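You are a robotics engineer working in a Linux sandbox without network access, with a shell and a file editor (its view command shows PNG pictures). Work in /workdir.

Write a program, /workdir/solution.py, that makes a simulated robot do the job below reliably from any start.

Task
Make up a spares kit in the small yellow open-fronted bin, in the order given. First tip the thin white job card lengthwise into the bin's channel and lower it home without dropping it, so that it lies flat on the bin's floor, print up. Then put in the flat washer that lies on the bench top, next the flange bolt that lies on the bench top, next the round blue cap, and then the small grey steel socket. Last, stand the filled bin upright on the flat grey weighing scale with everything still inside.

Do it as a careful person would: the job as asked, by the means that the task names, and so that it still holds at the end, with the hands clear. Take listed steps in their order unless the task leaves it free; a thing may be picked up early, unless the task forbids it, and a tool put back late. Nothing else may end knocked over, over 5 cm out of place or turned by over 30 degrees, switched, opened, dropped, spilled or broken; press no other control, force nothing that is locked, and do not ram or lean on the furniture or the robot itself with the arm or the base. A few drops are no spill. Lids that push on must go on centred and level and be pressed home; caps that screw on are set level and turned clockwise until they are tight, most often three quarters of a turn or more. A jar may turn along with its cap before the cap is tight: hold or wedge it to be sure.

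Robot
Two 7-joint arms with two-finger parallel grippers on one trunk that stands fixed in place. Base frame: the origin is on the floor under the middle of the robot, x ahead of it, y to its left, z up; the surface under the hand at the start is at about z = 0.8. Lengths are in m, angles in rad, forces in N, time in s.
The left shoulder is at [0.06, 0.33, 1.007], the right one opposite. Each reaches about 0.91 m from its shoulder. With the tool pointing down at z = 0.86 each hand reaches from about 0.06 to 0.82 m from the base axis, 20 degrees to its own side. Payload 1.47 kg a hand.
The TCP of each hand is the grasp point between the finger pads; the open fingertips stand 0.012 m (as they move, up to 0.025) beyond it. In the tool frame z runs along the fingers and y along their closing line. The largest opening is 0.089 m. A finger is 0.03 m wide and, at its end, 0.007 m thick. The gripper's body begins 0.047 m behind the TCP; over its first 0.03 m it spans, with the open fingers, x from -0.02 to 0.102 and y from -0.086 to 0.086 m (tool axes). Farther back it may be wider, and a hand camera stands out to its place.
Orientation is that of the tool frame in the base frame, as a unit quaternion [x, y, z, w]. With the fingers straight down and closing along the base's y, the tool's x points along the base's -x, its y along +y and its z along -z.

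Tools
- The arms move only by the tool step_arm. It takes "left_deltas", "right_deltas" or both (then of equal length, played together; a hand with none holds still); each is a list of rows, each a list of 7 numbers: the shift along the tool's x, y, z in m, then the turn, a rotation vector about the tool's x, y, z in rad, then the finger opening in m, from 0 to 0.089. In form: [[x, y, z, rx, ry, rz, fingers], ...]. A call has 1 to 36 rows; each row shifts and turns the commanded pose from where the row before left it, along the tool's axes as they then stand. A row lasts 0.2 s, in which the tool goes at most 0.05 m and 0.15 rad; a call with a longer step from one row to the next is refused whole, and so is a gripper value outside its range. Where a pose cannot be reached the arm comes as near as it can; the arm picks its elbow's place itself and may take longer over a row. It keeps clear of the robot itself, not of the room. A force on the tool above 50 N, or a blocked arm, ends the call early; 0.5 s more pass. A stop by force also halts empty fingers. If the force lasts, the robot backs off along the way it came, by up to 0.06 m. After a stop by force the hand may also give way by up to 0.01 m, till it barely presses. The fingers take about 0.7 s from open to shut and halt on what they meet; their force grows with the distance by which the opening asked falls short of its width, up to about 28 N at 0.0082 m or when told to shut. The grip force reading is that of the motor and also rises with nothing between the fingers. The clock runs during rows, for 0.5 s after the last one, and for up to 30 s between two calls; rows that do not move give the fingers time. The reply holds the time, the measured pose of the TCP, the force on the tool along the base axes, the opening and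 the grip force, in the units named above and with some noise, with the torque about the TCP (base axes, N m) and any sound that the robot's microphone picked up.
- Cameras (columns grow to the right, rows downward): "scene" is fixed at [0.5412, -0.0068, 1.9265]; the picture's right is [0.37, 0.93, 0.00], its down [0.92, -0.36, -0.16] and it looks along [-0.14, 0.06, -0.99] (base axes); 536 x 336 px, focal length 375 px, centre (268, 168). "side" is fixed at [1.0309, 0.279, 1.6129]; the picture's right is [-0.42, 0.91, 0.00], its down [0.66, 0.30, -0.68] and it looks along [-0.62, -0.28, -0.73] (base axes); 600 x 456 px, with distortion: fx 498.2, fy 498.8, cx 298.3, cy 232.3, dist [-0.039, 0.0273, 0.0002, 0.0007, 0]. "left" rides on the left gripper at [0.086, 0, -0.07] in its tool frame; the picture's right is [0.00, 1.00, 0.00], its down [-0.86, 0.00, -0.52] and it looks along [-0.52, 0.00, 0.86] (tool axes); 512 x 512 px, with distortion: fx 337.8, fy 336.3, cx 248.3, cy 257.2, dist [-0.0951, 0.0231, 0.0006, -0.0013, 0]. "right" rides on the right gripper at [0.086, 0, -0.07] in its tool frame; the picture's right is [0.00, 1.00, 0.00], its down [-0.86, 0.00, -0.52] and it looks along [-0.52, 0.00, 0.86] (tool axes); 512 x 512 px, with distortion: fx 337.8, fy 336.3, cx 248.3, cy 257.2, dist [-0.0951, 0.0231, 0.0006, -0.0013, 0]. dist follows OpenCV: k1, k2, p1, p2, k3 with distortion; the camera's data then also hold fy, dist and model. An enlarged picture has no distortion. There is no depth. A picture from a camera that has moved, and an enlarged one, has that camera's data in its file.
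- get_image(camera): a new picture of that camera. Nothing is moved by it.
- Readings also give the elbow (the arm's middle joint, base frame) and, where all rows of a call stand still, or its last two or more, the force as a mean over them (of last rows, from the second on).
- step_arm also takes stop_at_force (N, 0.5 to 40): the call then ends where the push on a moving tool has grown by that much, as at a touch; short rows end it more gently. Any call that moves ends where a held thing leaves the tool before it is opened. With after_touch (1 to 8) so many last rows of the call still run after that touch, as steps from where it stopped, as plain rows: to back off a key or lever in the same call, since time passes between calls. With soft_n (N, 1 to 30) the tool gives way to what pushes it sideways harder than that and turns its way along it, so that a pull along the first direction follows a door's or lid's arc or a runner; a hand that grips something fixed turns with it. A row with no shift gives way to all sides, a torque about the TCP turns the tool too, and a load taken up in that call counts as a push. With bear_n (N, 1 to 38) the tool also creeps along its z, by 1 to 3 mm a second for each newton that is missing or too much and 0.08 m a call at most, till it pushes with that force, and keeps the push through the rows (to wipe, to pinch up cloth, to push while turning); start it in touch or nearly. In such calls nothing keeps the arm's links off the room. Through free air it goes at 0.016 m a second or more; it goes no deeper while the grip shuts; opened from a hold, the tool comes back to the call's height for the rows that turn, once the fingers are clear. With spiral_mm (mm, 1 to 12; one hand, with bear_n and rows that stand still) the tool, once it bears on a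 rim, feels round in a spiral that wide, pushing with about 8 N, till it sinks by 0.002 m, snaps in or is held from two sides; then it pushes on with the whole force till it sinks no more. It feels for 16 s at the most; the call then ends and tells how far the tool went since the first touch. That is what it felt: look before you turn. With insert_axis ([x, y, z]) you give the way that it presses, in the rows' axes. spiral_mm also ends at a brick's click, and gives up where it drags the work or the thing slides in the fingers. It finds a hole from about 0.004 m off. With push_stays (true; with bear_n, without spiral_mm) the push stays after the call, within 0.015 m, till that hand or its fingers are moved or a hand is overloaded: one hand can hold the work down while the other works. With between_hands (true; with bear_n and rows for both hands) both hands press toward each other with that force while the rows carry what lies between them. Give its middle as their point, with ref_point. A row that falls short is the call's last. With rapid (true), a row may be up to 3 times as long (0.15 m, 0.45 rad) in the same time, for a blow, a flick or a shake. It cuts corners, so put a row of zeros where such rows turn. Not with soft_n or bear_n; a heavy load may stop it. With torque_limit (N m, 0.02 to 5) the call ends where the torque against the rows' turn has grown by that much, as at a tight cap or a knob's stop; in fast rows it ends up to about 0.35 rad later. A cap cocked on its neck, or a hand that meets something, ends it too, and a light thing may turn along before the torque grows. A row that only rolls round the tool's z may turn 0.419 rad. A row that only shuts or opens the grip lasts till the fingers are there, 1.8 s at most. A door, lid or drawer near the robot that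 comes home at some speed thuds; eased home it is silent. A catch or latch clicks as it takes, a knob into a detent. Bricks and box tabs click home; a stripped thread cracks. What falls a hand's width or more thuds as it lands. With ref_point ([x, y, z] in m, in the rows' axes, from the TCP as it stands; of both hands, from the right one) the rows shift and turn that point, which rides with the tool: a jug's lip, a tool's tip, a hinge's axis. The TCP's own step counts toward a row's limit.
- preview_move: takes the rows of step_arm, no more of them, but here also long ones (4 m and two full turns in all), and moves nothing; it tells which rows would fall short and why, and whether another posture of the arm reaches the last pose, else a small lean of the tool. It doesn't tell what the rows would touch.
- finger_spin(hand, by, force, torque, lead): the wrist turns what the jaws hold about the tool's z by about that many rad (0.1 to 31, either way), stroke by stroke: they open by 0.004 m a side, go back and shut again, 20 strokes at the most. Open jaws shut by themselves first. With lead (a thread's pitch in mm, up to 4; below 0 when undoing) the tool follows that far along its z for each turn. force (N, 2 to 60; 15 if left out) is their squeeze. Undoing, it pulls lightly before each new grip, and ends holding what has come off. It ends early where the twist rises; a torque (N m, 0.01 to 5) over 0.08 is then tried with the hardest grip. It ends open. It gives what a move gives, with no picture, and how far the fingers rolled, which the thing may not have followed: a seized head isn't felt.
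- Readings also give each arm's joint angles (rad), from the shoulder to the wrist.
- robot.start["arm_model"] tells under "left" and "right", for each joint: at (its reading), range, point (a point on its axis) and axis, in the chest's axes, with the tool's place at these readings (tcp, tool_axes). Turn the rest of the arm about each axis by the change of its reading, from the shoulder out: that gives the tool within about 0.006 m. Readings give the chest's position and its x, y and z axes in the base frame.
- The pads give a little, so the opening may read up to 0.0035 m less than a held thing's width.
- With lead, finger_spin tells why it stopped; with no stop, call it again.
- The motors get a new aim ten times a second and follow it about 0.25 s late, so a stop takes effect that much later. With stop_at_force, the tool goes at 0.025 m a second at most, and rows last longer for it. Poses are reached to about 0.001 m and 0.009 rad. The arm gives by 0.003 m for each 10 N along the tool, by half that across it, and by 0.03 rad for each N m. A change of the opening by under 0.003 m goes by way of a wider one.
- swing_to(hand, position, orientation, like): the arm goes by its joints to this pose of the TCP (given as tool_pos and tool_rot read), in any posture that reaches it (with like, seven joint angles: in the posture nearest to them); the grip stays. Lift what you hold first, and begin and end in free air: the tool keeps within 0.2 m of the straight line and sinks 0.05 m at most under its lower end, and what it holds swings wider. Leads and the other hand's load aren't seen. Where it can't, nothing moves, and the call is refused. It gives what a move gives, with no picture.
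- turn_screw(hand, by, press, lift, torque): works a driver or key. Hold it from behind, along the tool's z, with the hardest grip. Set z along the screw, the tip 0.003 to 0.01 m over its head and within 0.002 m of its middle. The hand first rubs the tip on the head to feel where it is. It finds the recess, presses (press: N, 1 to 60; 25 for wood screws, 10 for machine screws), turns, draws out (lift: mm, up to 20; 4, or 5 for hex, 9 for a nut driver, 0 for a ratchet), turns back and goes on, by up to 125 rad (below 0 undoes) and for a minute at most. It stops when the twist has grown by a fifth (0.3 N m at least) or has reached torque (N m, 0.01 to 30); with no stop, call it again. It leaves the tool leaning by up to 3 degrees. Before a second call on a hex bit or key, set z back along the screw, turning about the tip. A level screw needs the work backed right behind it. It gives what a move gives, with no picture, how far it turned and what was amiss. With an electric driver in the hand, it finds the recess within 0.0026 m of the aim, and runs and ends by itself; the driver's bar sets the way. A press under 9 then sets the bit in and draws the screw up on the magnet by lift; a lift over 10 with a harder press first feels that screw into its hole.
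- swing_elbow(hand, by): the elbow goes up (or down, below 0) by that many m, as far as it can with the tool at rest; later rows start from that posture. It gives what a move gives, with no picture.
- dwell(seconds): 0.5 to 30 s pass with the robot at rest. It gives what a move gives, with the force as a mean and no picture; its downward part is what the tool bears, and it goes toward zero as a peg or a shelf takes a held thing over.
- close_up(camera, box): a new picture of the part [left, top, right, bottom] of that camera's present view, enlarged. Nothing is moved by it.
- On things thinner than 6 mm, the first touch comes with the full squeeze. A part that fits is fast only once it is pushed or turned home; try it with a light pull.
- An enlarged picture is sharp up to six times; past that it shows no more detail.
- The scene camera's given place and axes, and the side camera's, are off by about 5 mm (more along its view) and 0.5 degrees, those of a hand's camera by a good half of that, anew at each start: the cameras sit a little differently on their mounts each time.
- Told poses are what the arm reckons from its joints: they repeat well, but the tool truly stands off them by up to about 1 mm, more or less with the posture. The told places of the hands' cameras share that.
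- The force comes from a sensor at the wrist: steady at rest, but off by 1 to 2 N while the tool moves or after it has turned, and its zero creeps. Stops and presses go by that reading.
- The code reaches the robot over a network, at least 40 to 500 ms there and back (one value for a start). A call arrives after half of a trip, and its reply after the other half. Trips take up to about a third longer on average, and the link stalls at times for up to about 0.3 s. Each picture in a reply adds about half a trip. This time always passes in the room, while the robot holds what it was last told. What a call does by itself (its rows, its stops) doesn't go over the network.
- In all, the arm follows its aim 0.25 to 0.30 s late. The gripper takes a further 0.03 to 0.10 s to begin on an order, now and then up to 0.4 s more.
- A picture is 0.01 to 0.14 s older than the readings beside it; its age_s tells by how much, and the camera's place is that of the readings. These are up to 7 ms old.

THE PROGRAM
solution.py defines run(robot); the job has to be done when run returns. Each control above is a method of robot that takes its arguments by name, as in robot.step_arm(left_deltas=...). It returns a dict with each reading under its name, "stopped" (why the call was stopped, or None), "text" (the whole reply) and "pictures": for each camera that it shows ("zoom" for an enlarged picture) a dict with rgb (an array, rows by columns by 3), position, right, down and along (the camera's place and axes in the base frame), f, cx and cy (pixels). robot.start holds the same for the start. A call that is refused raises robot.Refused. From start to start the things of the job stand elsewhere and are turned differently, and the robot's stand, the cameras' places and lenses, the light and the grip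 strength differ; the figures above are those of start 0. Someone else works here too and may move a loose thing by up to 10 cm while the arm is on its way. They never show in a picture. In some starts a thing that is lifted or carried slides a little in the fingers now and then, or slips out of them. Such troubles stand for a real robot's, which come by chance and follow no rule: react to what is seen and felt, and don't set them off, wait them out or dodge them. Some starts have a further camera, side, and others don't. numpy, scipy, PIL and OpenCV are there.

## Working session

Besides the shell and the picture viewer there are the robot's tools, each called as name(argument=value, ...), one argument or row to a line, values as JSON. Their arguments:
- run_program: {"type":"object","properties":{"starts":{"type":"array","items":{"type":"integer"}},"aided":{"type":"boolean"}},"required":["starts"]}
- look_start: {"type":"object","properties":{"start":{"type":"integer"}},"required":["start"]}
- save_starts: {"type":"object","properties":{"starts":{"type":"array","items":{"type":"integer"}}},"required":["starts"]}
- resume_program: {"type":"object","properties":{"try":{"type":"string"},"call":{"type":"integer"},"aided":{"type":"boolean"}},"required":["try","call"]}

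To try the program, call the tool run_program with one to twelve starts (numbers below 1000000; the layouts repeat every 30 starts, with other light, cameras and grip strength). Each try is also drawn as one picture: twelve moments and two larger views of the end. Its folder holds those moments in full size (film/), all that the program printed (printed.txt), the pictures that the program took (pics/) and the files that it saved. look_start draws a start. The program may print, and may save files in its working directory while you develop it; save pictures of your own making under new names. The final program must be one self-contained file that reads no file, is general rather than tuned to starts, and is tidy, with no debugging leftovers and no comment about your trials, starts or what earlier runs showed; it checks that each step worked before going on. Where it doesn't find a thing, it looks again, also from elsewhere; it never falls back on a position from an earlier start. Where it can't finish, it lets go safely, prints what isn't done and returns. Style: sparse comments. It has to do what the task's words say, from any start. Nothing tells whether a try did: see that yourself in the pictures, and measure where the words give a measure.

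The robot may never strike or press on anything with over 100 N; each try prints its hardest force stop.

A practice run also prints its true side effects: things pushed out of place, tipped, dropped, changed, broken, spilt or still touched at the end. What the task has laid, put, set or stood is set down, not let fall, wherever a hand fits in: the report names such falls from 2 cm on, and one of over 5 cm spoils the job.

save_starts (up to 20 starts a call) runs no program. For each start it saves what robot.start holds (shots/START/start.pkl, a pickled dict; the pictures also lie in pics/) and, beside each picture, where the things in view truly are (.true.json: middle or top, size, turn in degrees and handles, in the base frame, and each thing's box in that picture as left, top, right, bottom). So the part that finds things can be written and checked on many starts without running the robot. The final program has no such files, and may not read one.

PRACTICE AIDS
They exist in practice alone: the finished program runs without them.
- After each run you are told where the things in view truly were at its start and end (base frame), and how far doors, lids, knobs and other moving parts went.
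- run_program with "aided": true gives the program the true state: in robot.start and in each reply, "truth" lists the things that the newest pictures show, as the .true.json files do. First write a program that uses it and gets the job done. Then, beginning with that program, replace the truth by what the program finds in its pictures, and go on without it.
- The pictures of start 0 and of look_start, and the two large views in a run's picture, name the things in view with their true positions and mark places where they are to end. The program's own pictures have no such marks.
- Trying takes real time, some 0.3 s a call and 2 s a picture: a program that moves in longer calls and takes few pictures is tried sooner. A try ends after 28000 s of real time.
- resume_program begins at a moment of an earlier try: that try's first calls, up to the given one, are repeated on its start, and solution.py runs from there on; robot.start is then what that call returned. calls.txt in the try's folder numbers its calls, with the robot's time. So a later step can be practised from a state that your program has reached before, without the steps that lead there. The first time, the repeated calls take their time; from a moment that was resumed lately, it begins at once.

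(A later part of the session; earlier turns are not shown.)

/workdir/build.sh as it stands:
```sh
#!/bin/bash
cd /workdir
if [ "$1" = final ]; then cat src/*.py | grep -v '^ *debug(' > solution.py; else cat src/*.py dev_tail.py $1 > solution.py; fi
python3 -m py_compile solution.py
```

```bash
cd /workdir; ls src; cat src/70*.py src/80_job.py
```

```text
10_geometry.py
20_kin.py
30_arm.py
40_view.py
50_find.py
60_room.py
70_plan.py
80_job.py


OVERHANG = 0.035
DRAG_OPENING, DRAG_STROKE = 0.03, 0.125
FENCE_OPENING, FENCE_PIVOT, FENCE_TURN = 0.043, 0.095, np.radians(48)
RAMP_OPENING = 0.07
CARD_FOOT = 0.018


def pinch_pose(card):
    """The tool across the card's near end, with the card pointing away from the camera."""
    ahead = np.concatenate([card[..., :2], wrap(card[..., 2:], np.pi)], -1)
    return place(ahead, [-CARD_L / 2 - 0.001, 0.0, 0.009]), tool_frame(ahead[..., 2])


def can_pinch(card, edge):
    pos, rot = pinch_pose(card)
    tips = rectangle((0.015, OPEN / 2 + 0.007)) @ rot.T + pos
    return tips[:, 0].max() < edge - 0.003 and card[0] > edge + 0.012


def turned(card, end, angle):
    """The card after it has swung round a pivot beyond one of its ends."""
    pivot = np.array([end * FENCE_PIVOT, 0.0, 0.0])
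    return np.concatenate([place(card, pivot - rz(angle) @ pivot)[..., :2], card[..., 2:] + angle], -1)


def fence_pose(card, end, sense, flip=0):
    """The sides of both fingers against the card's long edge, away from the pivot."""
    pos = place(card, [-end * 0.033, end * sense * (CARD_W / 2 + 0.015), tip_reach(FENCE_OPENING)])
    return pos, tool_frame(card[..., 2] + np.pi / 2 + flip * np.pi)


class CardPlanner:
    """Chooses drags and turns that bring the card end-on over the bench's edge."""

    def __init__(self, bench, arms):
        self.edge, self.arms, self.room = bench.edge, arms, bench.room(without=["card"])
        self.points = plate((CARD_L / 2, CARD_W / 2), 0.0)

    def lying(self, cards):
        return crowding(self.room(place(cards, self.points)).min(-1)) + 50 * ramp(cards[..., 0] - self.edge, 0.026, 0.0)

    def stretch(self, path):
        return np.min([arm.joints.stretch(path).max(0) for arm in self.arms], axis=0)

    def drag_cost(self, start, end):
        length = np.linalg.norm((end - start)[..., :2], axis=-1)
        path = np.linspace(*np.broadcast_arrays(start, end), 9)
        effort = 0.6 + 6 * length + self.lying(path[1:]).mean(0) * (0.5 + 10 * length) + self.stretch(path)
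        return np.where(length > 0.004, effort, 0.0)

    def turn_cost(self, cards, end, angle):
        path = np.array([turned(cards, end, angle * t) for t in np.linspace(0, 1, 5)])
        poses = [fence_pose(path, end, np.sign(angle), flip) for flip in (0, 1)]
        hand = np.min([hand_crowding(self.room, *pose, FENCE_OPENING).max(0) for pose in poses], axis=0)
        pos = poses[0][0]
        return (1.2 + abs(angle) + 2 * self.lying(path[1:]).mean(0) + hand + self.stretch(pos)
                + 50 * ramp(pos[..., 0].min(0) - self.edge, 0.04, 0.02))

    def next_move(self, card):
        """("drag", pose) or ("turn", end, angle): the first move of the best plan."""
        slant = wrap(card[2], np.pi)
        ways = rz(np.arange(8) * np.pi / 4)[:, :, 0]
        staged = card + np.vstack([np.zeros(3), *(ways * length for length in (0.03, 0.07, 0.12))])
        staging = self.drag_cost(card, staged)
        turnings = [[]] if abs(slant) < np.radians(11) else [
            [(end, angle / count) for end in ends]
            for angle in (-slant, np.copysign(np.pi, slant) - slant) for count in (1, 2, 3)
            if FENCE_TURN / 3 * (count - 1) <= abs(angle) / count <= FENCE_TURN
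            for ends in itertools.product((1, -1), repeat=count)]
        goals = np.zeros((41, 3)) + [self.edge + CARD_L / 2 - OVERHANG, card[1], 0.0]
        goals[:, 1] += 0.02 * np.arange(-20, 21)
        goals[:, 2] = card[2] + sum(angle for _, angle in turnings[0])
        pos, rot = pinch_pose(goals)
        pinching = np.min([arm.joints.strain(pos, rot) for arm in self.arms], axis=0)
        pinching += hand_crowding(self.room, pos, rot, OPEN) + self.lying(goals)
        keep = np.argsort(pinching + 6 * np.abs(goals[:, 1] - card[1]))[:16]
        goals, pinching = goals[keep], pinching[keep]
        best = (np.inf, None)
        for turning in turnings:
            cards, cost = staged, staging.copy()
            for end, angle in turning:
                cost += self.turn_cost(cards, end, angle)
                cards = turned(cards, end, angle)
            goals[:, 2] = cards[0, 2]
            cards, ends = np.broadcast_arrays(cards[:, None], goals)
            corners = np.concatenate([cards[..., :1], ends[..., 1:]], -1)
            for via in (cards, corners):
                total = cost[:, None] + self.drag_cost(cards, via) + self.drag_cost(via, ends) + pinching
                i, j = np.unravel_index(total.argmin(), total.shape)
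                if total[i, j] < best[0]:
                    stop = staged[i] if i else via[i, j] if np.abs(via[i, j] - card).max() > 0.004 else ends[i, j]
                    best = total[i, j], ("turn", *turning[0]) if turning and not i else ("drag", stop.copy())
        return best[1]


def ramp_pose(bins, back, height, slope, reach, roll):
    """The lower pad as a ramp in the bin's channel, its point `reach` from the tip
    lying `back` short of the back wall and `height` over the floor. Lengths in mm, slope in degrees."""
    slope = np.radians(slope)
    along, normal = np.array([0, np.cos(slope), -np.sin(slope)]), np.array([0, np.sin(slope), np.cos(slope)])
    contact = np.array([0.0, BIN_BACK - back / 1000, BIN_FLOOR + height / 1000])
    tcp = contact - along * (tip_reach(RAMP_OPENING) - reach / 1000) + normal * RAMP_OPENING / 2
    return place(bins, tcp), rz(bins[..., 2]) @ np.array([np.cross(roll * normal, along), roll * normal, along]).T


def ramp_steps(back, height):
    """From behind the raised end of the card, in under it, home, and down."""
    steps = [(back + 16, height - 1, 42, 15), (back, height - 1, 42, 15), (back - 10, 53, 42, 15)]
    for tilt, slope, reach in ((23.5, 42, 15), (22, 55, 18), (16, 68, 20), (10, 76, 18), (5, 80, 8.5)):
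        steps.append((1000 * CARD_L * np.cos(np.radians(tilt)), 1000 * CARD_L * np.sin(np.radians(tilt)), slope, reach))
    return steps + [(130.5, 11, 80, 8.5)]


def ramp_cost(room, arm, bins, roll, steps=ramp_steps(179, 41)):
    pos, rot = map(np.array, zip(*(ramp_pose(bins, *steps[i], roll) for i in (0, 0, 3, -1, -1))))
    pos[[0, -1], ..., 2] = CLEAR
    return arm.joints.path_strain(pos, rot) + hand_crowding(room, pos[1:-1], rot[1:-1], RAMP_OPENING).max(0)


def leaning_card(foot):
    """The tilt of a card that rests on the lip with its far end on the floor at y = foot."""
    return np.arctan2(BIN_LIP - BIN_FLOOR, foot - BIN_FRONT)


def laying_pose(bins, grasp):
    """The tool pose that lays the card on the lip, given the card's place and axes in the tool frame."""
    axes = rz(np.pi / 2) @ turn([0.0, leaning_card(CARD_FOOT) + 0.012, 0.0])
    middle = np.array([0.0, CARD_FOOT, BIN_FLOOR + 0.001]) - axes[:, 0] * CARD_L / 2
    rot = axes @ grasp[1].T
    return place(bins, middle - rot @ grasp[0]), rz(bins[..., 2]) @ rot


CARD_GRASP = np.array([-CARD_L / 2 - 0.001, 0.0, 0.009]), DOWN.T
WALL_GRIPS = list(itertools.product((1, -1), (0, 1)))


def measure_grasp(arm, grasp):
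    """The held card's place and axes in the tool frame, from a new picture."""
    view, (pos, rot) = arm.look(past_load=False), arm.pose()

    def pieces(values):
        return (CARD_CORNERS @ (grasp[1] @ turn(values[3:])).T + grasp[0] + values[:3]) @ rot.T + pos

    values, share = fit_outline([view], paper, pieces, np.zeros(6), (40, 20, 10, 5, 3), 60)
    if share < 0.6:
        raise Retry("the card isn't held as it should be")
    return grasp[0] + values[:3], grasp[1] @ turn(values[3:])


def wall_pose(bins, side, flip, height=0.0):
    """The tool astride the middle of a side wall."""
    return place(bins, [side * 0.0465, 0.0, 0.072 + height]), tool_frame(bins[..., 2] + np.pi / 2 + flip * np.pi)


def carry_costs(room, arms, here, goals, height):
    """The cost of each way to hold the bin, for each goal."""
    costs = {}
    for arm, (side, flip) in itertools.product(arms, WALL_GRIPS):
        ends = wall_pose(here, side, flip), wall_pose(goals, side, flip, height)
        costs[arm, side, flip] = sum(arm.joints.strain(*end) + hand_crowding(room, *end, 0.03) for end in ends)
    return costs


# A part's width, the fingertips' height over its base, the grip's place along it,
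# the number of directions it can be taken from, half its size, and its place in the bin.
Grip = collections.namedtuple("Grip", "width tips along ways half spot")
GRIPS = {"washer": Grip(0.027, 0.0, 0.0, 24, (0.016, 0.016), (-0.020, -0.035)),
         "bolt": Grip(0.010, 0.0015, -0.008, 2, (0.03, 0.012), (0.005, 0.016)),
         "cap": Grip(0.028, 0.004, 0.0, 24, (0.016, 0.016), (0.020, -0.034)),
         "socket": Grip(0.0185, 0.014, 0.0, 24, (0.012, 0.012), (-0.021, -0.003))}
LYING_SOCKET = Grip(0.0185, 0.0025, 0.0, 2, (0.017, 0.012), (-0.021, -0.003))
GAPE = 0.015


def pick_poses(grip, pose, lean=0.0):
    """All the ways to take a part with the tool leaning that much about the closing line."""
    rot = tool_frame(pose[2] + np.arange(grip.ways) * 2 * np.pi / grip.ways, lean)
    contact = np.array([-0.011 * np.sign(lean), 0.0, tip_reach(grip.width)])
    return place(pose, [grip.along, 0.0, grip.tips + 0.004 * abs(lean)]) - rot @ contact, rot


def drop_pose(grip, bins, flip):
    height = BIN_FLOOR + grip.tips + tip_reach(grip.width)
    return place(bins, [*grip.spot, height]), tool_frame(bins[..., 2] + flip * np.pi)


def drop_costs(arms, grip, bins):
    """For each hand, the strain of either way round in the bin."""
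    return np.array([[arm.joints.strain(*drop_pose(grip, bins, flip)) for flip in (0, 1)] for arm in arms])


# Camera places and directions from which each hand surveys its side of the bench.
SURVEY = {"right": [(0.47, 0.08, 1.22, -90), (0.45, -0.12, 1.24, -90), (0.42, -0.32, 1.24, -90),
                    (0.30, -0.2, 1.2, -20), (0.62, -0.1, 1.2, 180)],
          "left": [(0.45, 0.44, 1.22, 90), (0.66, 0.45, 1.2, 180), (0.64, 0.15, 1.2, 180),
                   (0.47, 0.22, 1.22, 90), (0.47, 0.0, 1.22, 90), (0.30, 0.25, 1.2, 20)]}
BEARINGS = np.arange(16) * np.pi / 8


class Job:
    def __init__(self, robot):
        readings = dict(robot.start)
        self.arms = [Arm(robot, readings, hand) for hand in HANDS]
        self.bench = Bench()
        self.active = self.view = self.before = None
        self.doubted = np.zeros(2)

    def park(self, arm):
        pos, rot = np.array([0.25, arm.side * 0.62, 1.12]), tool_frame(arm.side * 2.4)
        if not arm.is_at(pos, rot):
            arm.rise(CLEAR + 0.08)
            arm.travel(pos, rot, 1.1)

    def use(self, arm):
        """Only one hand is over the bench at a time."""
        if arm is not self.active:
            self.park(self.arms[1 - self.arms.index(arm)])
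            self.active = arm
        return arm

    def attempt(self, step, *arguments):
        reason = None
        for _ in range(8):
            try:
                if reason:
                    print(f"Trying again: {reason}.")
                    self.let_go()
                    self.search("bin", "scale")
                return step(*arguments)
            except Retry as trouble:
                reason = trouble
        raise Failed(reason)

    def let_go(self):
        """Put what the hand holds back where it was, or else straight down, and lift the hand clear."""
        arm = self.active
        if arm is None:
            return
        if arm.load:
            name, _, (pos, rot), pose = arm.load
            with contextlib.suppress(Retry):
                arm.travel(pos + UP * 0.03, rot)
            if arm.load:
                here, rot = arm.pose()
                arm.lower(np.r_[here[:2], pos[2] - 0.001], rot, 4.5, 0.002)
                arm.grip(min(arm.read("grip_width") + 0.016, OPEN), 2)
                self.bench.poses[name] = pose
        arm.rise()

    # Looking

    def sweep(self, offset):
        views = []
        for arm in self.arms[::-1]:
            self.use(arm).rise()
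            arm.grip(OPEN)
            for x, y, z, yaw in SURVEY[arm.hand]:
                rot = tool_frame(np.radians(yaw) + 6 * offset, 0.3)
                arm.travel(np.array([x, y + offset, z]) - rot @ CAMERA, rot, 1.05)
                views.append(arm.look())
        return views

    def search(self, *names):
        """Survey the bench, each time from other places, until all these things have a pose."""
        offsets = [0.0, 0.06, -0.06]
        while missing := [name for name in names if name not in self.bench.poses]:
            if not offsets:
                raise Failed("can't find the " + " or the ".join(missing))
            self.bench.survey(self.sweep(offsets.pop(0)), missing)

    def look_at(self, name, distance, arms=None, unlike=(), bias=0.0, pitch=0.2):
        """A picture of a thing from the handiest of the bearings round it, other than those of the views `unlike`."""
        pose, room = self.bench.poses[name], self.bench.room(without=[name])
        point, rot = at(pose, 0.0), tool_frame(pose[2] + BEARINGS, pitch)
        pos = point - rot @ (CAMERA + np.array([-0.35, 0.0, 0.94]) * distance)
        pos[:, 2] = np.maximum(pos[:, 2], BENCH + 0.125)
        sight = room(np.linspace(point, pos + rot @ CAMERA, 20)[1:]).min(0)
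        cost = bias + hand_crowding(room, pos, rot, OPEN) + 5 * ramp(sight, 0.015, -0.005)
        for view in unlike:
            cost += 3 * ramp(rot[:, :, 1] @ view.axes[:, 0], -0.2, 1.0)
        arms = arms or self.arms
        costs = [cost + arm.joints.strain(pos, rot) + arm.twist(pos, rot) + 1.5 * (arm is not self.active)
                 for arm in arms]
        a, i = np.unravel_index(np.argmin(costs), np.shape(costs))
        self.use(arms[a]).travel(pos[i], rot[i])
        self.view = arms[a].look()
        return self.view

    def locate(self, name, arms=None):
        """The thing's pose, once a new picture bears out the one before."""
        bench, views = self.bench, []
        distance = {"card": 0.27, "bin": 0.3, "scale": 0.36}.get(name, 0.21)
        for _ in range(6):
            self.search(name)
            last = bench.poses[name]
            views.append(self.look_at(name, distance, arms, views[-1:]))
            if bench.spot(name, views[-1:], last, 0.006 if name in PARTS else 0.025):
                return bench.poses[name]
            if not bench.spot(name, views[-1:], last):
                for _ in range(2):
                    views.append(self.look_at(name, 0.36, arms, views[-1:]))
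                if not bench.spot(name, views[-2:], last, 0.18):
                    del bench.poses[name]
                    if self.active.load:
                        raise Retry(f"the {name} is out of sight")
        raise Failed(f"can't tell where the {name} is")

    def confirm(self, arm, name):
        """A last look on the way down; a place that was doubted and then found right isn't doubted again."""
        pose = self.bench.poses[name]
        if np.linalg.norm(pose[:2] - self.doubted) < 0.004 or self.bench.still_there(name, arm.look()):
< truncated lines 322-422 >
... at.
        goals = scale + np.outer(np.radians([-13, 167, 90, 270]), UP)
        extra = np.array([0.0, 0.0, 3.0, 3.0])

        def need(bins):
            return np.min([arm.joints.strain(*wall_pose(bins, *grip))
                           + (arm.joints.strain(*wall_pose(goals, *grip, SCALE_TOP)) + extra).min()
                           for arm in self.arms for grip in WALL_GRIPS], axis=0)

        if not self.make_way(need, need(bench.poses["bin"])):
            self.locate("bin")
        self.carry_bin(goals, extra + 0.1 * np.abs(wrap(goals[:, 2] - bench.poses["bin"][2])), SCALE_TOP)
        if bench.distance("scale", place(self.locate("bin"), rectangle(BIN_HALF))).max() > 0:
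            raise Retry("the bin doesn't stand squarely on the scale")
        self.park(self.active)

    # The card

    def slide(self, arm, path, rot, opening, force):
        """Press down at the first pose and keep pressing along the others."""
        self.descend(arm, "card", path[0], rot[0], opening, 0.004)
        arm.lower(path[0] - UP * 0.004, rot[0], 2.0, 0.001)
        sunk = arm.pose()[0][2] - path[0][2]
        rows = arm.rows([(p + UP * sunk, r) for p, r in zip(path[1:], rot[1:])], 1.0, 1.0)
        arm.send(arm.still(4) + rows, bear_n=force)
        arm.shift(UP * 0.02, 0.005)
        arm.rise(BENCH + 0.125)

    def drag_card(self, card, goal):
        by = (goal - card) * [1, 1, 0]
        by /= np.ceil(np.linalg.norm(by) / DRAG_STROKE)
        shares = np.linspace(-0.03, 0.97, int(np.linalg.norm(by) / 0.004) + 2)
        path = at(card, tip_reach(DRAG_OPENING)) + np.outer(shares, by)
        skews = np.arange(12) * np.pi / 6
        rots = tool_frame(np.arctan2(by[1], by[0]) + skews)
        ends = np.broadcast_to(path[[0, len(path) // 2, -1], None], (3, 12, 3))
        cost = hand_crowding(self.bench.room(without=["card"]), ends, rots, DRAG_OPENING).max(0) + np.abs(np.sin(skews))
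        costs = [cost + arm.joints.path_strain(ends, rots) + (arm is not self.active) for arm in self.arms]
        a, i = np.unravel_index(np.argmin(costs), (2, 12))
        self.slide(self.arms[a], path, [rots[i]] * len(path), DRAG_OPENING, 9)
        self.bench.poses["card"] = card + 0.92 * by

    def turn_card(self, card, end, angle):
        sense = np.sign(angle)
        cards = np.array([turned(card, end, a) for a in np.linspace(-0.045 * sense, angle, int(abs(angle) / 0.03) + 4)])
        room, options = self.bench.room(without=["card"]), []
        for arm, flip in itertools.product(self.arms, (0, 1)):
            pos, rot = fence_pose(cards, end, sense, flip)
            cost = arm.joints.path_strain(pos, rot) + hand_crowding(room, pos, rot, FENCE_OPENING).max()
            options.append((cost + (arm is not self.active), arm, pos, rot))
        _, arm, pos, rot = min(options, key=lambda o: o[0])
        self.slide(arm, pos, rot, FENCE_OPENING, 3)
        self.bench.poses["card"] = cards[-1]

    def card_to_edge(self):
        """Slide the card until its end stands out over the bench's edge; gives the hand that can take it."""
        for _ in range(20):
            card = self.locate("card")
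            strains = [arm.joints.strain(*pinch_pose(card)) for arm in self.arms]
            if can_pinch(card, self.bench.edge) and min(strains) < 3:
                return self.arms[np.argmin(strains)]
            kind, *move = CardPlanner(self.bench, self.arms).next_move(card)
            (self.drag_card if kind == "drag" else self.turn_card)(card, *move)
        raise Failed("the card won't come to the bench's edge")

    def lay_card(self):
        """Take the card by its end and tip it into the bin, the far end on the floor and the near end on the lip."""
        bench = self.bench
        arm = self.card_to_edge()
        room = bench.room(without=["bin", "card"])

        def need(bins):
            pos, rot = laying_pose(bins, CARD_GRASP)
            ramps = [ramp_cost(room, a, bins, roll) for a in self.arms for roll in (1, -1)]
            return arm.joints.strain(pos, rot) + hand_crowding(room, pos, rot, OPEN) + np.min(ramps, axis=0)

        self.make_way(need, need(bench.poses["bin"]))
        self.locate("bin", [arm])
        self.descend(arm, "card", *pinch_pose(bench.poses["card"]), OPEN)
        if abs(arm.grip(CARD_W - 0.01, 4) - CARD_W) > 0.004:
            arm.grip(OPEN)
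            raise Retry("the fingers missed the card")
        arm.take("card", bench.take("card"), CARD_CORNERS[0] * 1.1)
        arm.shift(UP * 0.012, 0.004)
        pos, rot = arm.pose()
        arm.travel(np.array([bench.edge + 0.1, pos[1], CLEAR]), rot)
        grasp = measure_grasp(arm, CARD_GRASP)
        self.hover(arm, lambda pose: laying_pose(pose, grasp), 0.11)
        pos, rot = laying_pose(bench.poses["bin"], measure_grasp(arm, grasp))
        arm.move([(pos + UP * 0.1, rot)])
        if arm.lower(pos, rot, 3.0, 0.003) > 0.006:
            raise Retry("something is in the card's way")
        arm.grip(OPEN, 2)
        arm.shift(rz(bench.poses["bin"][2]) @ [0.0, -0.025, 0.01], 0.007)
        arm.rise()

    def card_in_bin(self):
        """The y of the card's far end in the bin and the card's tilt, or None if it isn't there."""
        pose = self.locate("bin")

        def pieces(values):
            x, foot, yaw, tilt = values
            axes = rz(np.pi / 2 + yaw) @ turn([0.0, tilt, 0.0])
            return place(pose, (CARD_CORNERS - [CARD_L / 2, 0, 0]) @ axes.T + [x, foot, BIN_FLOOR])

        guesses = [(0, foot, 0, leaning_card(foot)) for foot in (CARD_FOOT - 0.02, CARD_FOOT, CARD_FOOT + 0.02)]
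        guesses.append((0, 0.07, 0, 0))
        fits = [fit_outline([self.view], shaded_paper, pieces, guess, (16, 8, 3), 5) for guess in guesses]
        values, share = max(fits, key=lambda f: f[1])
        debug("card in bin", values, share)
        return (values[1], values[3]) if share > 0.6 else None

    def lower_card(self, foot, tilt):
        """Slip a fingertip under the card's raised end, push the card home and let the end down along the pad."""
        pose, room = self.bench.poses["bin"], self.bench.room(without=["bin"])
        steps = ramp_steps(1000 * (BIN_BACK - foot + CARD_L * np.cos(tilt)), 1000 * CARD_L * np.sin(tilt))
        arm, roll = min(itertools.product(self.arms, (1, -1)),
                        key=lambda w: ramp_cost(room, w[0], pose, w[1], steps) + 0.5 * (w[0] is not self.active))
        path = [ramp_pose(pose, *step, roll) for step in steps]
        self.descend(arm, "bin", *path[0], RAMP_OPENING)
        arm.move(path[1:], 0.003, 0.04, stop_at_force=8.0)
        arm.shift(UP * 0.015, 0.003)
        arm.rise()

    def put_card(self):
        for _ in range(4):
            lie = None if "card" in self.bench.poses else self.card_in_bin()
            if lie is None:
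                self.lay_card()
            elif lie[1] > 0.06:
                self.lower_card(*lie)
            else:
                floor = floor_picture(self.view, self.bench.poses["bin"], 0.0)
                if print_contrast(floor) < 0.06 and legible(floor) > 0.5:
                    raise Failed("the card lies print down")
                return
        raise Failed("the card doesn't lie flat in the bin")

    # The parts

    def grip_for(self, name):
        return LYING_SOCKET if name == "socket" and self.bench.socket_lies else GRIPS[name]

    def grasps(self, name, room, lean=0.0):
        """The poses for taking a part, and what each costs either hand."""
        grip = self.grip_for(name)
        pos, rot = pick_poses(grip, self.bench.poses[name], lean)
        crowd = hand_crowding(room, pos, rot, grip.width + GAPE)
        costs = np.array([arm.joints.strain(pos, rot) + crowd for arm in self.arms])
        if name == "washer":
            costs = np.minimum(np.max([np.roll(costs, i, axis=1) for i in range(-2, 3)], axis=0), costs + 2)
        return pos, rot, costs

    def nip_washer(self, arm, pos, rot):
        """Take the washer lightly, turning the hand while it sits askew; tells whether it now sits squarely."""
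        width, middle = GRIPS["washer"].width, at(self.bench.poses["washer"], 0.0)
        held = arm.nip(width + 0.001)
        askew = np.pi / 6 - np.arccos(min(held / (width + 0.0032), 1.0))
        for swing in (askew, -askew):
            tcp, frame = middle + rz(swing) @ (pos - middle), rz(swing) @ rot
            cost = hand_crowding(self.bench.room(without=["washer"]), tcp, frame, width + GAPE)
            if held > width and cost + arm.joints.strain(tcp, frame) < 4:
                arm.grip(width + GAPE)
                arm.move([(arm.pose()[0] + UP * 0.006, arm.pose()[1]), (tcp + UP * 0.006, frame)], stop_at_force=10.0)
                arm.lower(tcp - UP * 0.006, frame, 2.0, 0.001)
                held = arm.nip(width + 0.001)
        return held <= width

    def pick_up(self, arm, name, pos, rot):
        grip = self.grip_for(name)
        low = grip.tips < 0.003
        self.descend(arm, name, pos, rot, grip.width + GAPE, 0.004 * low)
        if low:
            arm.lower(pos - UP * 0.006, rot, 2.0, 0.001)
        firm = name != "washer" or self.nip_washer(arm, pos, rot)
        if low:
            arm.shift(UP * (grip.tips or 0.003))
        if firm:
            arm.grip(grip.width - 0.009, 3)
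        spare = arm.read("grip_width") - grip.width
        debug(name, "held", float(arm.read("grip_width")))
        if not arm.holds() or not -0.0065 < spare < (0.011 if name == "bolt" else 0.004):
            arm.grip(grip.width + GAPE)
            raise Retry(f"the fingers missed the {name}")
        arm.take(name, self.bench.take(name), np.vstack([rectangle(grip.half, z) for z in (0, SHAPES[name][1])]))
        arm.shift(UP * 0.01, 0.004)

    def set_down(self, arm, pos, rot):
        """Lower the held part until it touches, and leave it there."""
        if arm.lower(pos + UP * 0.02, rot) > 0.003:
            raise Retry(f"something is in the {arm.load.name}'s way")
        if not arm.lower(pos - UP * 0.012, rot, 2.0, 0.0015):
            raise Retry(f"nothing is under the {arm.load.name}")
        debug(arm.load.name, "set at", arm.pose()[0][2] - pos[2])
        arm.shift(UP * 0.0007)
        arm.grip(arm.read("grip_width") + 0.008, 2)
        arm.shift(UP * 0.02, 0.006)
        arm.rise(BENCH + 0.125)

    def fetch(self, name):
        """Take a part that is awkward to reach with the tool leaning, and stand it somewhere handier."""
        bench, pose = self.bench, self.bench.poses[name]
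        room, options = bench.room(without=[name]), []
        for lean in (-0.6, -0.4, -0.2, 0.0, 0.2, 0.4, 0.6):
            pos, rot, costs = self.grasps(name, room, lean)
            a, i = np.unravel_index(costs.argmin(), costs.shape)
            options.append((costs[a, i] + 3 * abs(lean), self.arms[a], pos[i], rot[i]))
        cost, arm, pos, rot = min(options, key=lambda o: o[0])
        if cost > 50:
            raise Failed(f"the {name} is out of reach")
        self.pick_up(arm, name, pos, rot)
        pos, rot = np.r_[arm.pose()[0][:2], pos[2]], arm.pose()[1]
        shifts = np.array([(x, y, 0.0) for x in np.arange(-12, 13) * 0.02 for y in np.arange(-12, 13) * 0.02])
        spots = at(pose + shifts, 0.0)
        cost = (arm.joints.strain(pos + shifts, rot) + arm.joints.stretch(spots + 0.05 * unit(spots - arm.shoulder))
                + hand_crowding(room, pos + shifts, rot, OPEN) + 3 * crowding(room(spots) - 0.035)
                + 20 * ramp(spots[:, 0] - bench.edge, 0.08, 0.04) + 3 * np.linalg.norm(shifts, axis=1))
        shift = shifts[cost.argmin()]
        arm.travel(pos + shift + UP * 0.03, rot)
        self.set_down(arm, pos + shift, rot)
        bench.poses[name] = pose + shift

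    def bring_together(self, name):
        """See to it that one hand can both take the part and reach into the bin."""
        bench, pose = self.bench, self.locate(name)
        grip = self.grip_for(name)

        def least(room, bins):
            picks, drops = self.grasps(name, room)[2], drop_costs(self.arms, grip, bins)
            return np.min([pick.min() + drop.min(0) for pick, drop in zip(picks, drops)], axis=0)

        def need(bins):
            gap = np.array([bench.distance("bin", bench.poses[name], one) for one in bins])
            return least(bench.room(without=[name, "bin"]), bins) + 5 * ramp(gap, 0.075, 0.03)

        if min(arm.joints.strain(*pick_poses(grip, pose)).min() for arm in self.arms) > 4:
            self.fetch(name)
            self.locate(name)
        if self.make_way(need, least(bench.room(without=[name]), bench.poses["bin"])):
            self.locate(name)

    def carry_in(self, name):
        bench, grip, options = self.bench, self.grip_for(name), []
        pos, rot, picks = self.grasps(name, bench.room(without=[name]))
        for arm, pick, drop in zip(self.arms, picks, drop_costs(self.arms, grip, bench.poses["bin"])):
            flips = np.arange(2) if grip.ways == 2 else np.full(grip.ways, drop.argmin())
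            cost = pick + drop[flips] + arm.twist(pos, rot) + (arm is not self.active)
            options.append((cost.min(), arm, cost.argmin(), flips[cost.argmin()]))
        cost, arm, i, flip = min(options, key=lambda o: o[0])
        if cost > 100:
            raise Retry(f"no hand reaches both the {name} and the bin")
        self.before = self.look_into_bin(arm, 3 * np.abs(np.cos(BEARINGS)))
        self.pick_up(arm, name, pos[i], rot[i])
        self.set_down(arm, *self.hover(arm, lambda pose: drop_pose(grip, pose, flip), 0.095))

    def arrived(self, name, felt=False):
        """Whether something new lies in the bin; a part that was felt to touch the floor needs less proof."""
        if self.before is None:
            return False
        arm, bearing, before = self.before
        after = self.look_into_bin(arm, 20 * np.abs(wrap(BEARINGS - bearing)))[2]
        debug("novelty", novelty(before, after, name), legible(after))
        return novelty(before, after, name) > (0.7 * legible(after) if felt else 1.0)

    def put_part(self, name):
        if name in self.bench.poses or not self.arrived(name):
            self.bring_together(name)
            self.carry_in(name)
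            if not self.arrived(name, felt=True):
                raise Retry(f"the {name} can't be seen in the bin")
        self.before = None


def run(robot):
    job = Job(robot)
    steps = [("finding the things", job.search, *SIGHTING), ("laying the card in the bin", job.put_card),
             *((f"putting in the {name}", job.put_part, name) for name in PARTS),
             ("standing the bin on the scale", job.weigh)]
    try:
        while steps:
            job.attempt(*steps[0][1:])
            steps.pop(0)
    except Exception as trouble:
        print(f"Stopped: {trouble}. Not done: " + ", ".join(step[0] for step in steps) + ".")
        with contextlib.suppress(Retry, Failed, robot.Refused):
            job.let_go()
```

```bash
cd /workdir; cat dev_tail.py; cat chk.sh; ls runs/055_start157/pics | grep png | tr '\n' ' '
```

```text
np.set_printoptions(precision=4, suppress=True, linewidth=200)
import pickle, traceback
_J = {}
def debug(*a):
    if a[0] in ("spot", "still"):
        a = (a[0], a[1], "far" if a[0] == "spot" and not a[2] else "", "" if a[4] > SIGHTING[a[1]] else "NO", np.round(a[3], 3), round(float(a[4]), 2), _err(a[1], a[3]))
    arm = _J['job'].arms[0]
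    line = " ".join(str(x) for x in [f"[{arm.robot.calls}]", *[np.round(x, 4) if isinstance(x, (float, np.floating, np.ndarray)) else x for x in a]])
    _print("   #", line, file=open("log.txt", "a"))
    if a[0] in ("REFUSED", "!"): _print(line)
_print = print
def print(*a, **k):
    if k: return _print(*a, **k)
    debug("!", *a)
def _wrap(cls, name, show=lambda self, a, r: a):
    f = getattr(cls, name)
    def g(self, *a, **k):
        r = f(self, *a, **k)
        out = show(self, a, r)
        if out is not None: debug(name, *out)
        return r
    setattr(cls, name, g)
_init = Job.__init__
def _i(self, robot):
    _init(self, robot); _J["job"] = self
Job.__init__ = _i
_wrap(Job, "drag_card", lambda s, a, r: (s.active.hand, a[1]))
_wrap(Job, "turn_card", lambda s, a, r: (s.active.hand, a[1], a[2], s.bench.poses["card"]))
_wrap(Job, "carry_bin", lambda s, a, r: (s.active.hand, s.bench.poses["bin"]))
class _Proxy:
    def __init__(self, robot, calls=0):
        self._r, self.calls, self.start, self.Refused = robot, calls, dict(robot.start), robot.Refused
    def __getattr__(self, name):
        f = getattr(self._r, name)
        def g(**k):
            try: out = f(**k)
            except self.Refused as e:
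                debug("REFUSED", name, str(e)[:200]); raise
            self.calls += 1
            if name != "get_image":
                h = k.get("hand") or [x[:-7] for x in k if x.endswith("_deltas")][0]
                rot = Rotation.from_quat(out[h + "_tool_rot"]).as_matrix()
                print(self.calls, f"{out['t']:.0f}", name[:8], h[0], len(k.get(h + "_deltas", [])), np.round(out[h + "_tool_pos"], 4), f"y{np.degrees(yaw_and_lean(rot)[0]):.0f}", np.round(out[h + "_joint angles"], 2), np.round(out[h + "_contact_force"], 1), out[h + "_grip_width"], out[h + "_grip_force"], {a: b for a, b in k.items() if a in ("bear_n", "stop_at_force")} or "", (out["stopped"] or "")[:60], "".join(l for l in out["text"].split("\n") if "sound" in l or "heard" in l), file=open("log.txt", "a"))
            return out
        return g
def _state(job):
    r = job.arms[0].robot
    b = job.bench
    return dict(start={k: r.start[k] for k in ("arm_model", "chest axes", "chest position")},
                arms=[(a.opening, a.load and tuple(a.load), (a.camera.mount.copy(), a.camera.bench)) for a in job.arms], active=job.active and job.active.hand,
                bench=dict(edge=b.edge, poses=dict(b.poses), clutter=b.clutter.astype(np.float16), handled=set(b.handled)), calls=r.calls)
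def _restore(robot, path):
    s = pickle.load(open(path, "rb"))
    r = _Proxy(robot, s["calls"]); r.start.update(s["start"])
    job = Job(r)
    for a, (o, h, m) in zip(job.arms, s["arms"]):
        a.opening, a.load, (a.camera.mount, a.camera.bench) = o, h and Load(*h), m
        if a.hand == s["active"]: job.active = a
    b = job.bench; b.handled = s["bench"].get("handled", set())
    b.edge, b.poses, b.clutter = s["bench"]["edge"], s["bench"]["poses"], s["bench"]["clutter"].astype(np.float32)
    return job
def _checkpoint(name):
    f = getattr(Job, name)
    def g(self, *a, **k):
        s = _state(self)
        pickle.dump(s, open(f"state{s['calls']}.pkl", "wb"))
        debug("@", s["calls"], name, *[x for x in a if isinstance(x, str)])
        return f(self, *a, **k)
    setattr(Job, name, g)
for _n in ("put_card", "put_part", "weigh"): _checkpoint(_n)
_run = run
def run(robot):
    _run(_Proxy(robot))

_NAMES = {"job card": "card", "small bolt bin": "bin", "washer": "washer", "flange bolt": "bolt", "new breather cap": "cap", "socket": "socket", "bench scale": "scale"}
_LOOKS, _TRUTH = [], {}
_look0 = Arm.look
def _look(self, *a, **k):
    got = {}
    f = self.robot.get_image
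    def g(**kk):
        got.update(f(**kk)); return got
    self.robot.get_image = g
    for _ in range(1): v = _look0(self, *a, **k)
    del self.robot.get_image
    for t in got.get("truth") or []:
        if t["name"] in _NAMES and "centre" in t:
            n = _NAMES[t["name"]]; old = _TRUTH.get(n); _TRUTH[n] = t
            if old and np.linalg.norm(np.subtract(old["centre"], t["centre"])) > 0.008: debug("  ~", n, old["centre"], "->", t["centre"], t["yaw"], t["tilt"])
    _LOOKS.append(dict(hand=self.hand, pose=self.pose(), opening=float(self.read("grip_width")), mount=self.camera.mount, bench=self.camera.bench, truth=dict(_TRUTH), calls=self.robot.calls, load=self.load and tuple(self.load), pic={k: v for k, v in got["pictures"][self.hand].items() if k != "rgb"}))
    pickle.dump(_LOOKS, open("looks.pkl", "wb"))
    return v
Arm.look = _look
def _err(name, pose):
    t = _TRUTH.get(name)
    if not t: return ""
    c = np.array(t["centre"][:2]); yaw = np.radians(t["yaw"])
    if name == "bin": c = c + rz(yaw)[:2, :2] @ [0, 0.002]
    per = {"card": np.pi, "scale": np.pi, "bin": 2 * np.pi, "bolt": 2 * np.pi}.get(name)
    return "err " + str(np.round(1000 * (pose[:2] - c)).astype(int)) + (f" {np.degrees(wrap(pose[2] - yaw - (name == 'bolt') * np.pi / 2, per)):.0f}d" if per else "")
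#!/bin/bash
for d in runs/$1*; do echo "${d#runs/} carry:$(grep -c carry_bin $d/log.txt) drag:$(grep -c drag_card $d/log.txt) turn:$(grep -c turn_card $d/log.txt) |" $(grep "set at\|held 0" $d/log.txt | awk '{printf "%.1f ", $NF*1000}') '| nov' $(grep novelty $d/log.txt | awk '{printf "%.2f ", $NF}') '|' $(grep "card in bin" $d/log.txt | sed 's/.*card in bin//' | tr -d '[]' | awk '{printf "(%.0f %.2f s%.2f) ", $2*1000, $4, $5}'); grep " NO " $d/log.txt | awk '{ for(i=1;i<=NF;i++) if($i=="err") s=$(i-1); if (!($3=="still" && $4=="bin" && s>0.45)) print}' | cut -c4-100 | head -${2:-3}; done
000_left.png 000_right.png 000_scene.png 000_side.png 006_right.png 009_right.png 012_right.png 015_right.png 019_right.png 026_left.png 030_left.png 034_left.png 036_left.png 040_left.png 043_left.png 047_left.png 052_left.png 064_left.png 067_left.png 078_left.png 082_left.png 095_left.png 099_left.png 110_left.png 114_left.png 119_left.png 126_left.png 129_left.png 130_left.png 138_left.png 143_left.png 151_left.png 155_left.png 159_left.png 163_left.png 179_left.png 182_left.png 185_left.png 200_left.png 208_right.png 211_right.png 214_right.png 216_right.png 219_right.png 225_left.png 228_left.png 231_left.png 234_left.png 237_left.png 240_left.png 243_left.png 246_left.png 251_left.png 279_left.png 290_left.png 294_left.png 297_left.png 301_left.png 313_left.png 316_left.png 319_left.png 323_left.png 334_left.png 344_left.png 348_left.png 351_left.png 355_left.png 362_left.png 373_left.png 376_left.png 379_left.png 383_left.png 391_left.png 401_left.png 404_left.png 407_left.png 412_left.png 417_left.png 425_left.png 
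```

```bash
cd /workdir; sed -n 95,205p src/80_job.py
```

```text
        a, i = np.unravel_index(np.argmin(costs), np.shape(costs))
        self.use(arms[a]).travel(pos[i], rot[i])
        self.view = arms[a].look()
        return self.view

    def locate(self, name, arms=None):
        """The thing's pose, once a new picture bears out the one before."""
        bench, views = self.bench, []
        distance = {"card": 0.27, "bin": 0.3, "scale": 0.36}.get(name, 0.21)
        for _ in range(6):
            self.search(name)
            last = bench.poses[name]
            views.append(self.look_at(name, distance, arms, views[-1:]))
            if bench.spot(name, views[-1:], last, 0.006 if name in PARTS else 0.025):
                return bench.poses[name]
            if not bench.spot(name, views[-1:], last):
                for _ in range(2):
                    views.append(self.look_at(name, 0.36, arms, views[-1:]))
                if not bench.spot(name, views[-2:], last, 0.18):
                    del bench.poses[name]
                    if self.active.load:
                        raise Retry(f"the {name} is out of sight")
        raise Failed(f"can't tell where the {name} is")

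    def confirm(self, arm, name):
        """A last look on the way down; a place that was doubted and then found right isn't doubted again."""
        pose = self.bench.poses[name]
        if np.linalg.norm(pose[:2] - self.doubted) < 0.004 or self.bench.still_there(name, arm.look()):
            return True
        self.doubted = pose[:2]
        return False

    def look_into_bin(self, arm, bias):
        """A slanting look, which keeps off glare: the hand, its bearing from the bin and the picture of the floor."""
        bench = self.bench
        for _ in range(3):
            view = self.look_at("bin", 0.27, [arm], bias=bias, pitch=-0.1)
            if bench.spot("bin", [view], bench.poses["bin"], 0.025):
                pose = bench.poses["bin"]
                return arm, yaw_and_lean(arm.pose()[1])[0] - pose[2], floor_picture(view, pose, bench.floor(pose))
            self.locate("bin")
        raise Retry("the bin's floor can't be seen")

    # Reaching

    def descend(self, arm, name, pos, rot, opening, short=0.0):
        """Come down to a pose at a thing, ready to stop if something is in the way."""
        self.use(arm).rise(min(CLEAR, pos[2] + 0.1))
        if abs(arm.opening - opening) > 0.001:
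            arm.grip(opening)
        arm.travel(pos + UP * max(BENCH + 0.125 - pos[2], 0.06), rot)
        if not self.confirm(arm, name):
            raise Retry(f"the {name} isn't where it was")
        if arm.lower(pos + UP * short, rot) > 0.003:
            raise Retry("something is in the hand's way")

    def hover(self, arm, aim, height):
        """Bring the load over the pose that `aim` gives for the bin, following the bin if it has been moved."""
        for _ in range(3):
            pos, rot = aim(self.bench.poses["bin"])
            arm.travel(pos + UP * height, rot, CLEAR + 0.01)
            if self.confirm(arm, "bin"):
                return pos, rot
            self.locate("bin", [arm])
        raise Retry("the bin isn't where it was")

    # The bin

    def carry_bin(self, goals, extra, height):
        """Carry the bin by a side wall to the best of these poses, keeping it as low as the way allows."""
        bench = self.bench
        here, room = bench.poses["bin"], bench.room(without=["bin"])
        costs = carry_costs(room, self.arms, here, goals, height)
        arm, side, flip = way = min(costs, key=lambda k: (costs[k] + extra).min() + 0.5 * (k[0] is not self.active))
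        goal = goals[(costs[way] + extra).argmin()]
        self.descend(arm, "bin", *wall_pose(here, side, flip, bench.floor(here)), 0.03)
        if not 0.002 < arm.grip(0.0, 2) < 0.008:
            arm.grip(0.03)
            raise Retry("the fingers missed the bin's wall")
        arm.take("bin", bench.take("bin"), BIN_PIECES.reshape(-1, 3) * 1.05 + UP * bench.floor(here))
        grasp, frame = arm.pose()
        points = (place(here, plate(BIN_HALF + 0.005, bench.floor(here) - 0.004)) - grasp) @ frame
        pos, rot = wall_pose(goal, side, flip, height)
        for lift in (0.01, 0.022, 0.033, 0.045, 0.07, 0.11):
            route = arm.route(pos + UP * 0.01, rot, grasp[2] + lift)
            if lift > height + 0.008 and min(room(points @ r.T + p).min() for p, r in route[:-1]) > 0.006:
                break
        arm.shift(UP * lift, 0.006)
        arm.travel(pos + UP * (lift - height), rot, grasp[2] + lift)
        if height and not self.confirm(arm, "scale"):
            raise Retry("the scale isn't where it was")
        if arm.lower(pos + UP * 0.012, rot, 4.5, 0.004) or not arm.lower(pos - UP * 0.012, rot, 4.5, 0.002):
            raise Retry("the bin doesn't come down where it should")
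        arm.grip(0.03, 2)
        bench.poses["bin"] = goal
        arm.rise(CLEAR + height)

    def make_way(self, need, now):
        """Leave the bin where it is if the step costs little there (`now`), else move it to where `need` is least."""
        bench = self.bench
        if now < 2.5:
            return False
        here, room = self.locate("bin"), bench.room(without=["bin"])
        steps = np.arange(-10, 11) * 0.03
        goals = here + np.array(list(itertools.product(steps, steps, wrap(np.arange(24) * np.pi / 12))))
        footprint = place(goals, plate(BIN_HALF + 0.005, 0.0))
        cost = (crowding(room(footprint).min(1) - 0.006) + 20 * ramp(footprint[..., 0].min(1) - bench.edge, 0.02, 0.0)
                + 3 * np.linalg.norm((goals - here)[:, :2], axis=1) + 0.15 * np.abs(goals[:, 2] - here[2]))
        for name in bench.poses.keys() - {"bin", "card"}:
            other = bench.poses[name]
            served = [arm.joints.stretch(goals) + arm.joints.stretch(other) for arm in self.arms]
```

```bash
cd /workdir; ./build.sh; md5sum solution.py
```

```text
f6388a98c2c63c2e1141aa07fc4807df  solution.py
```

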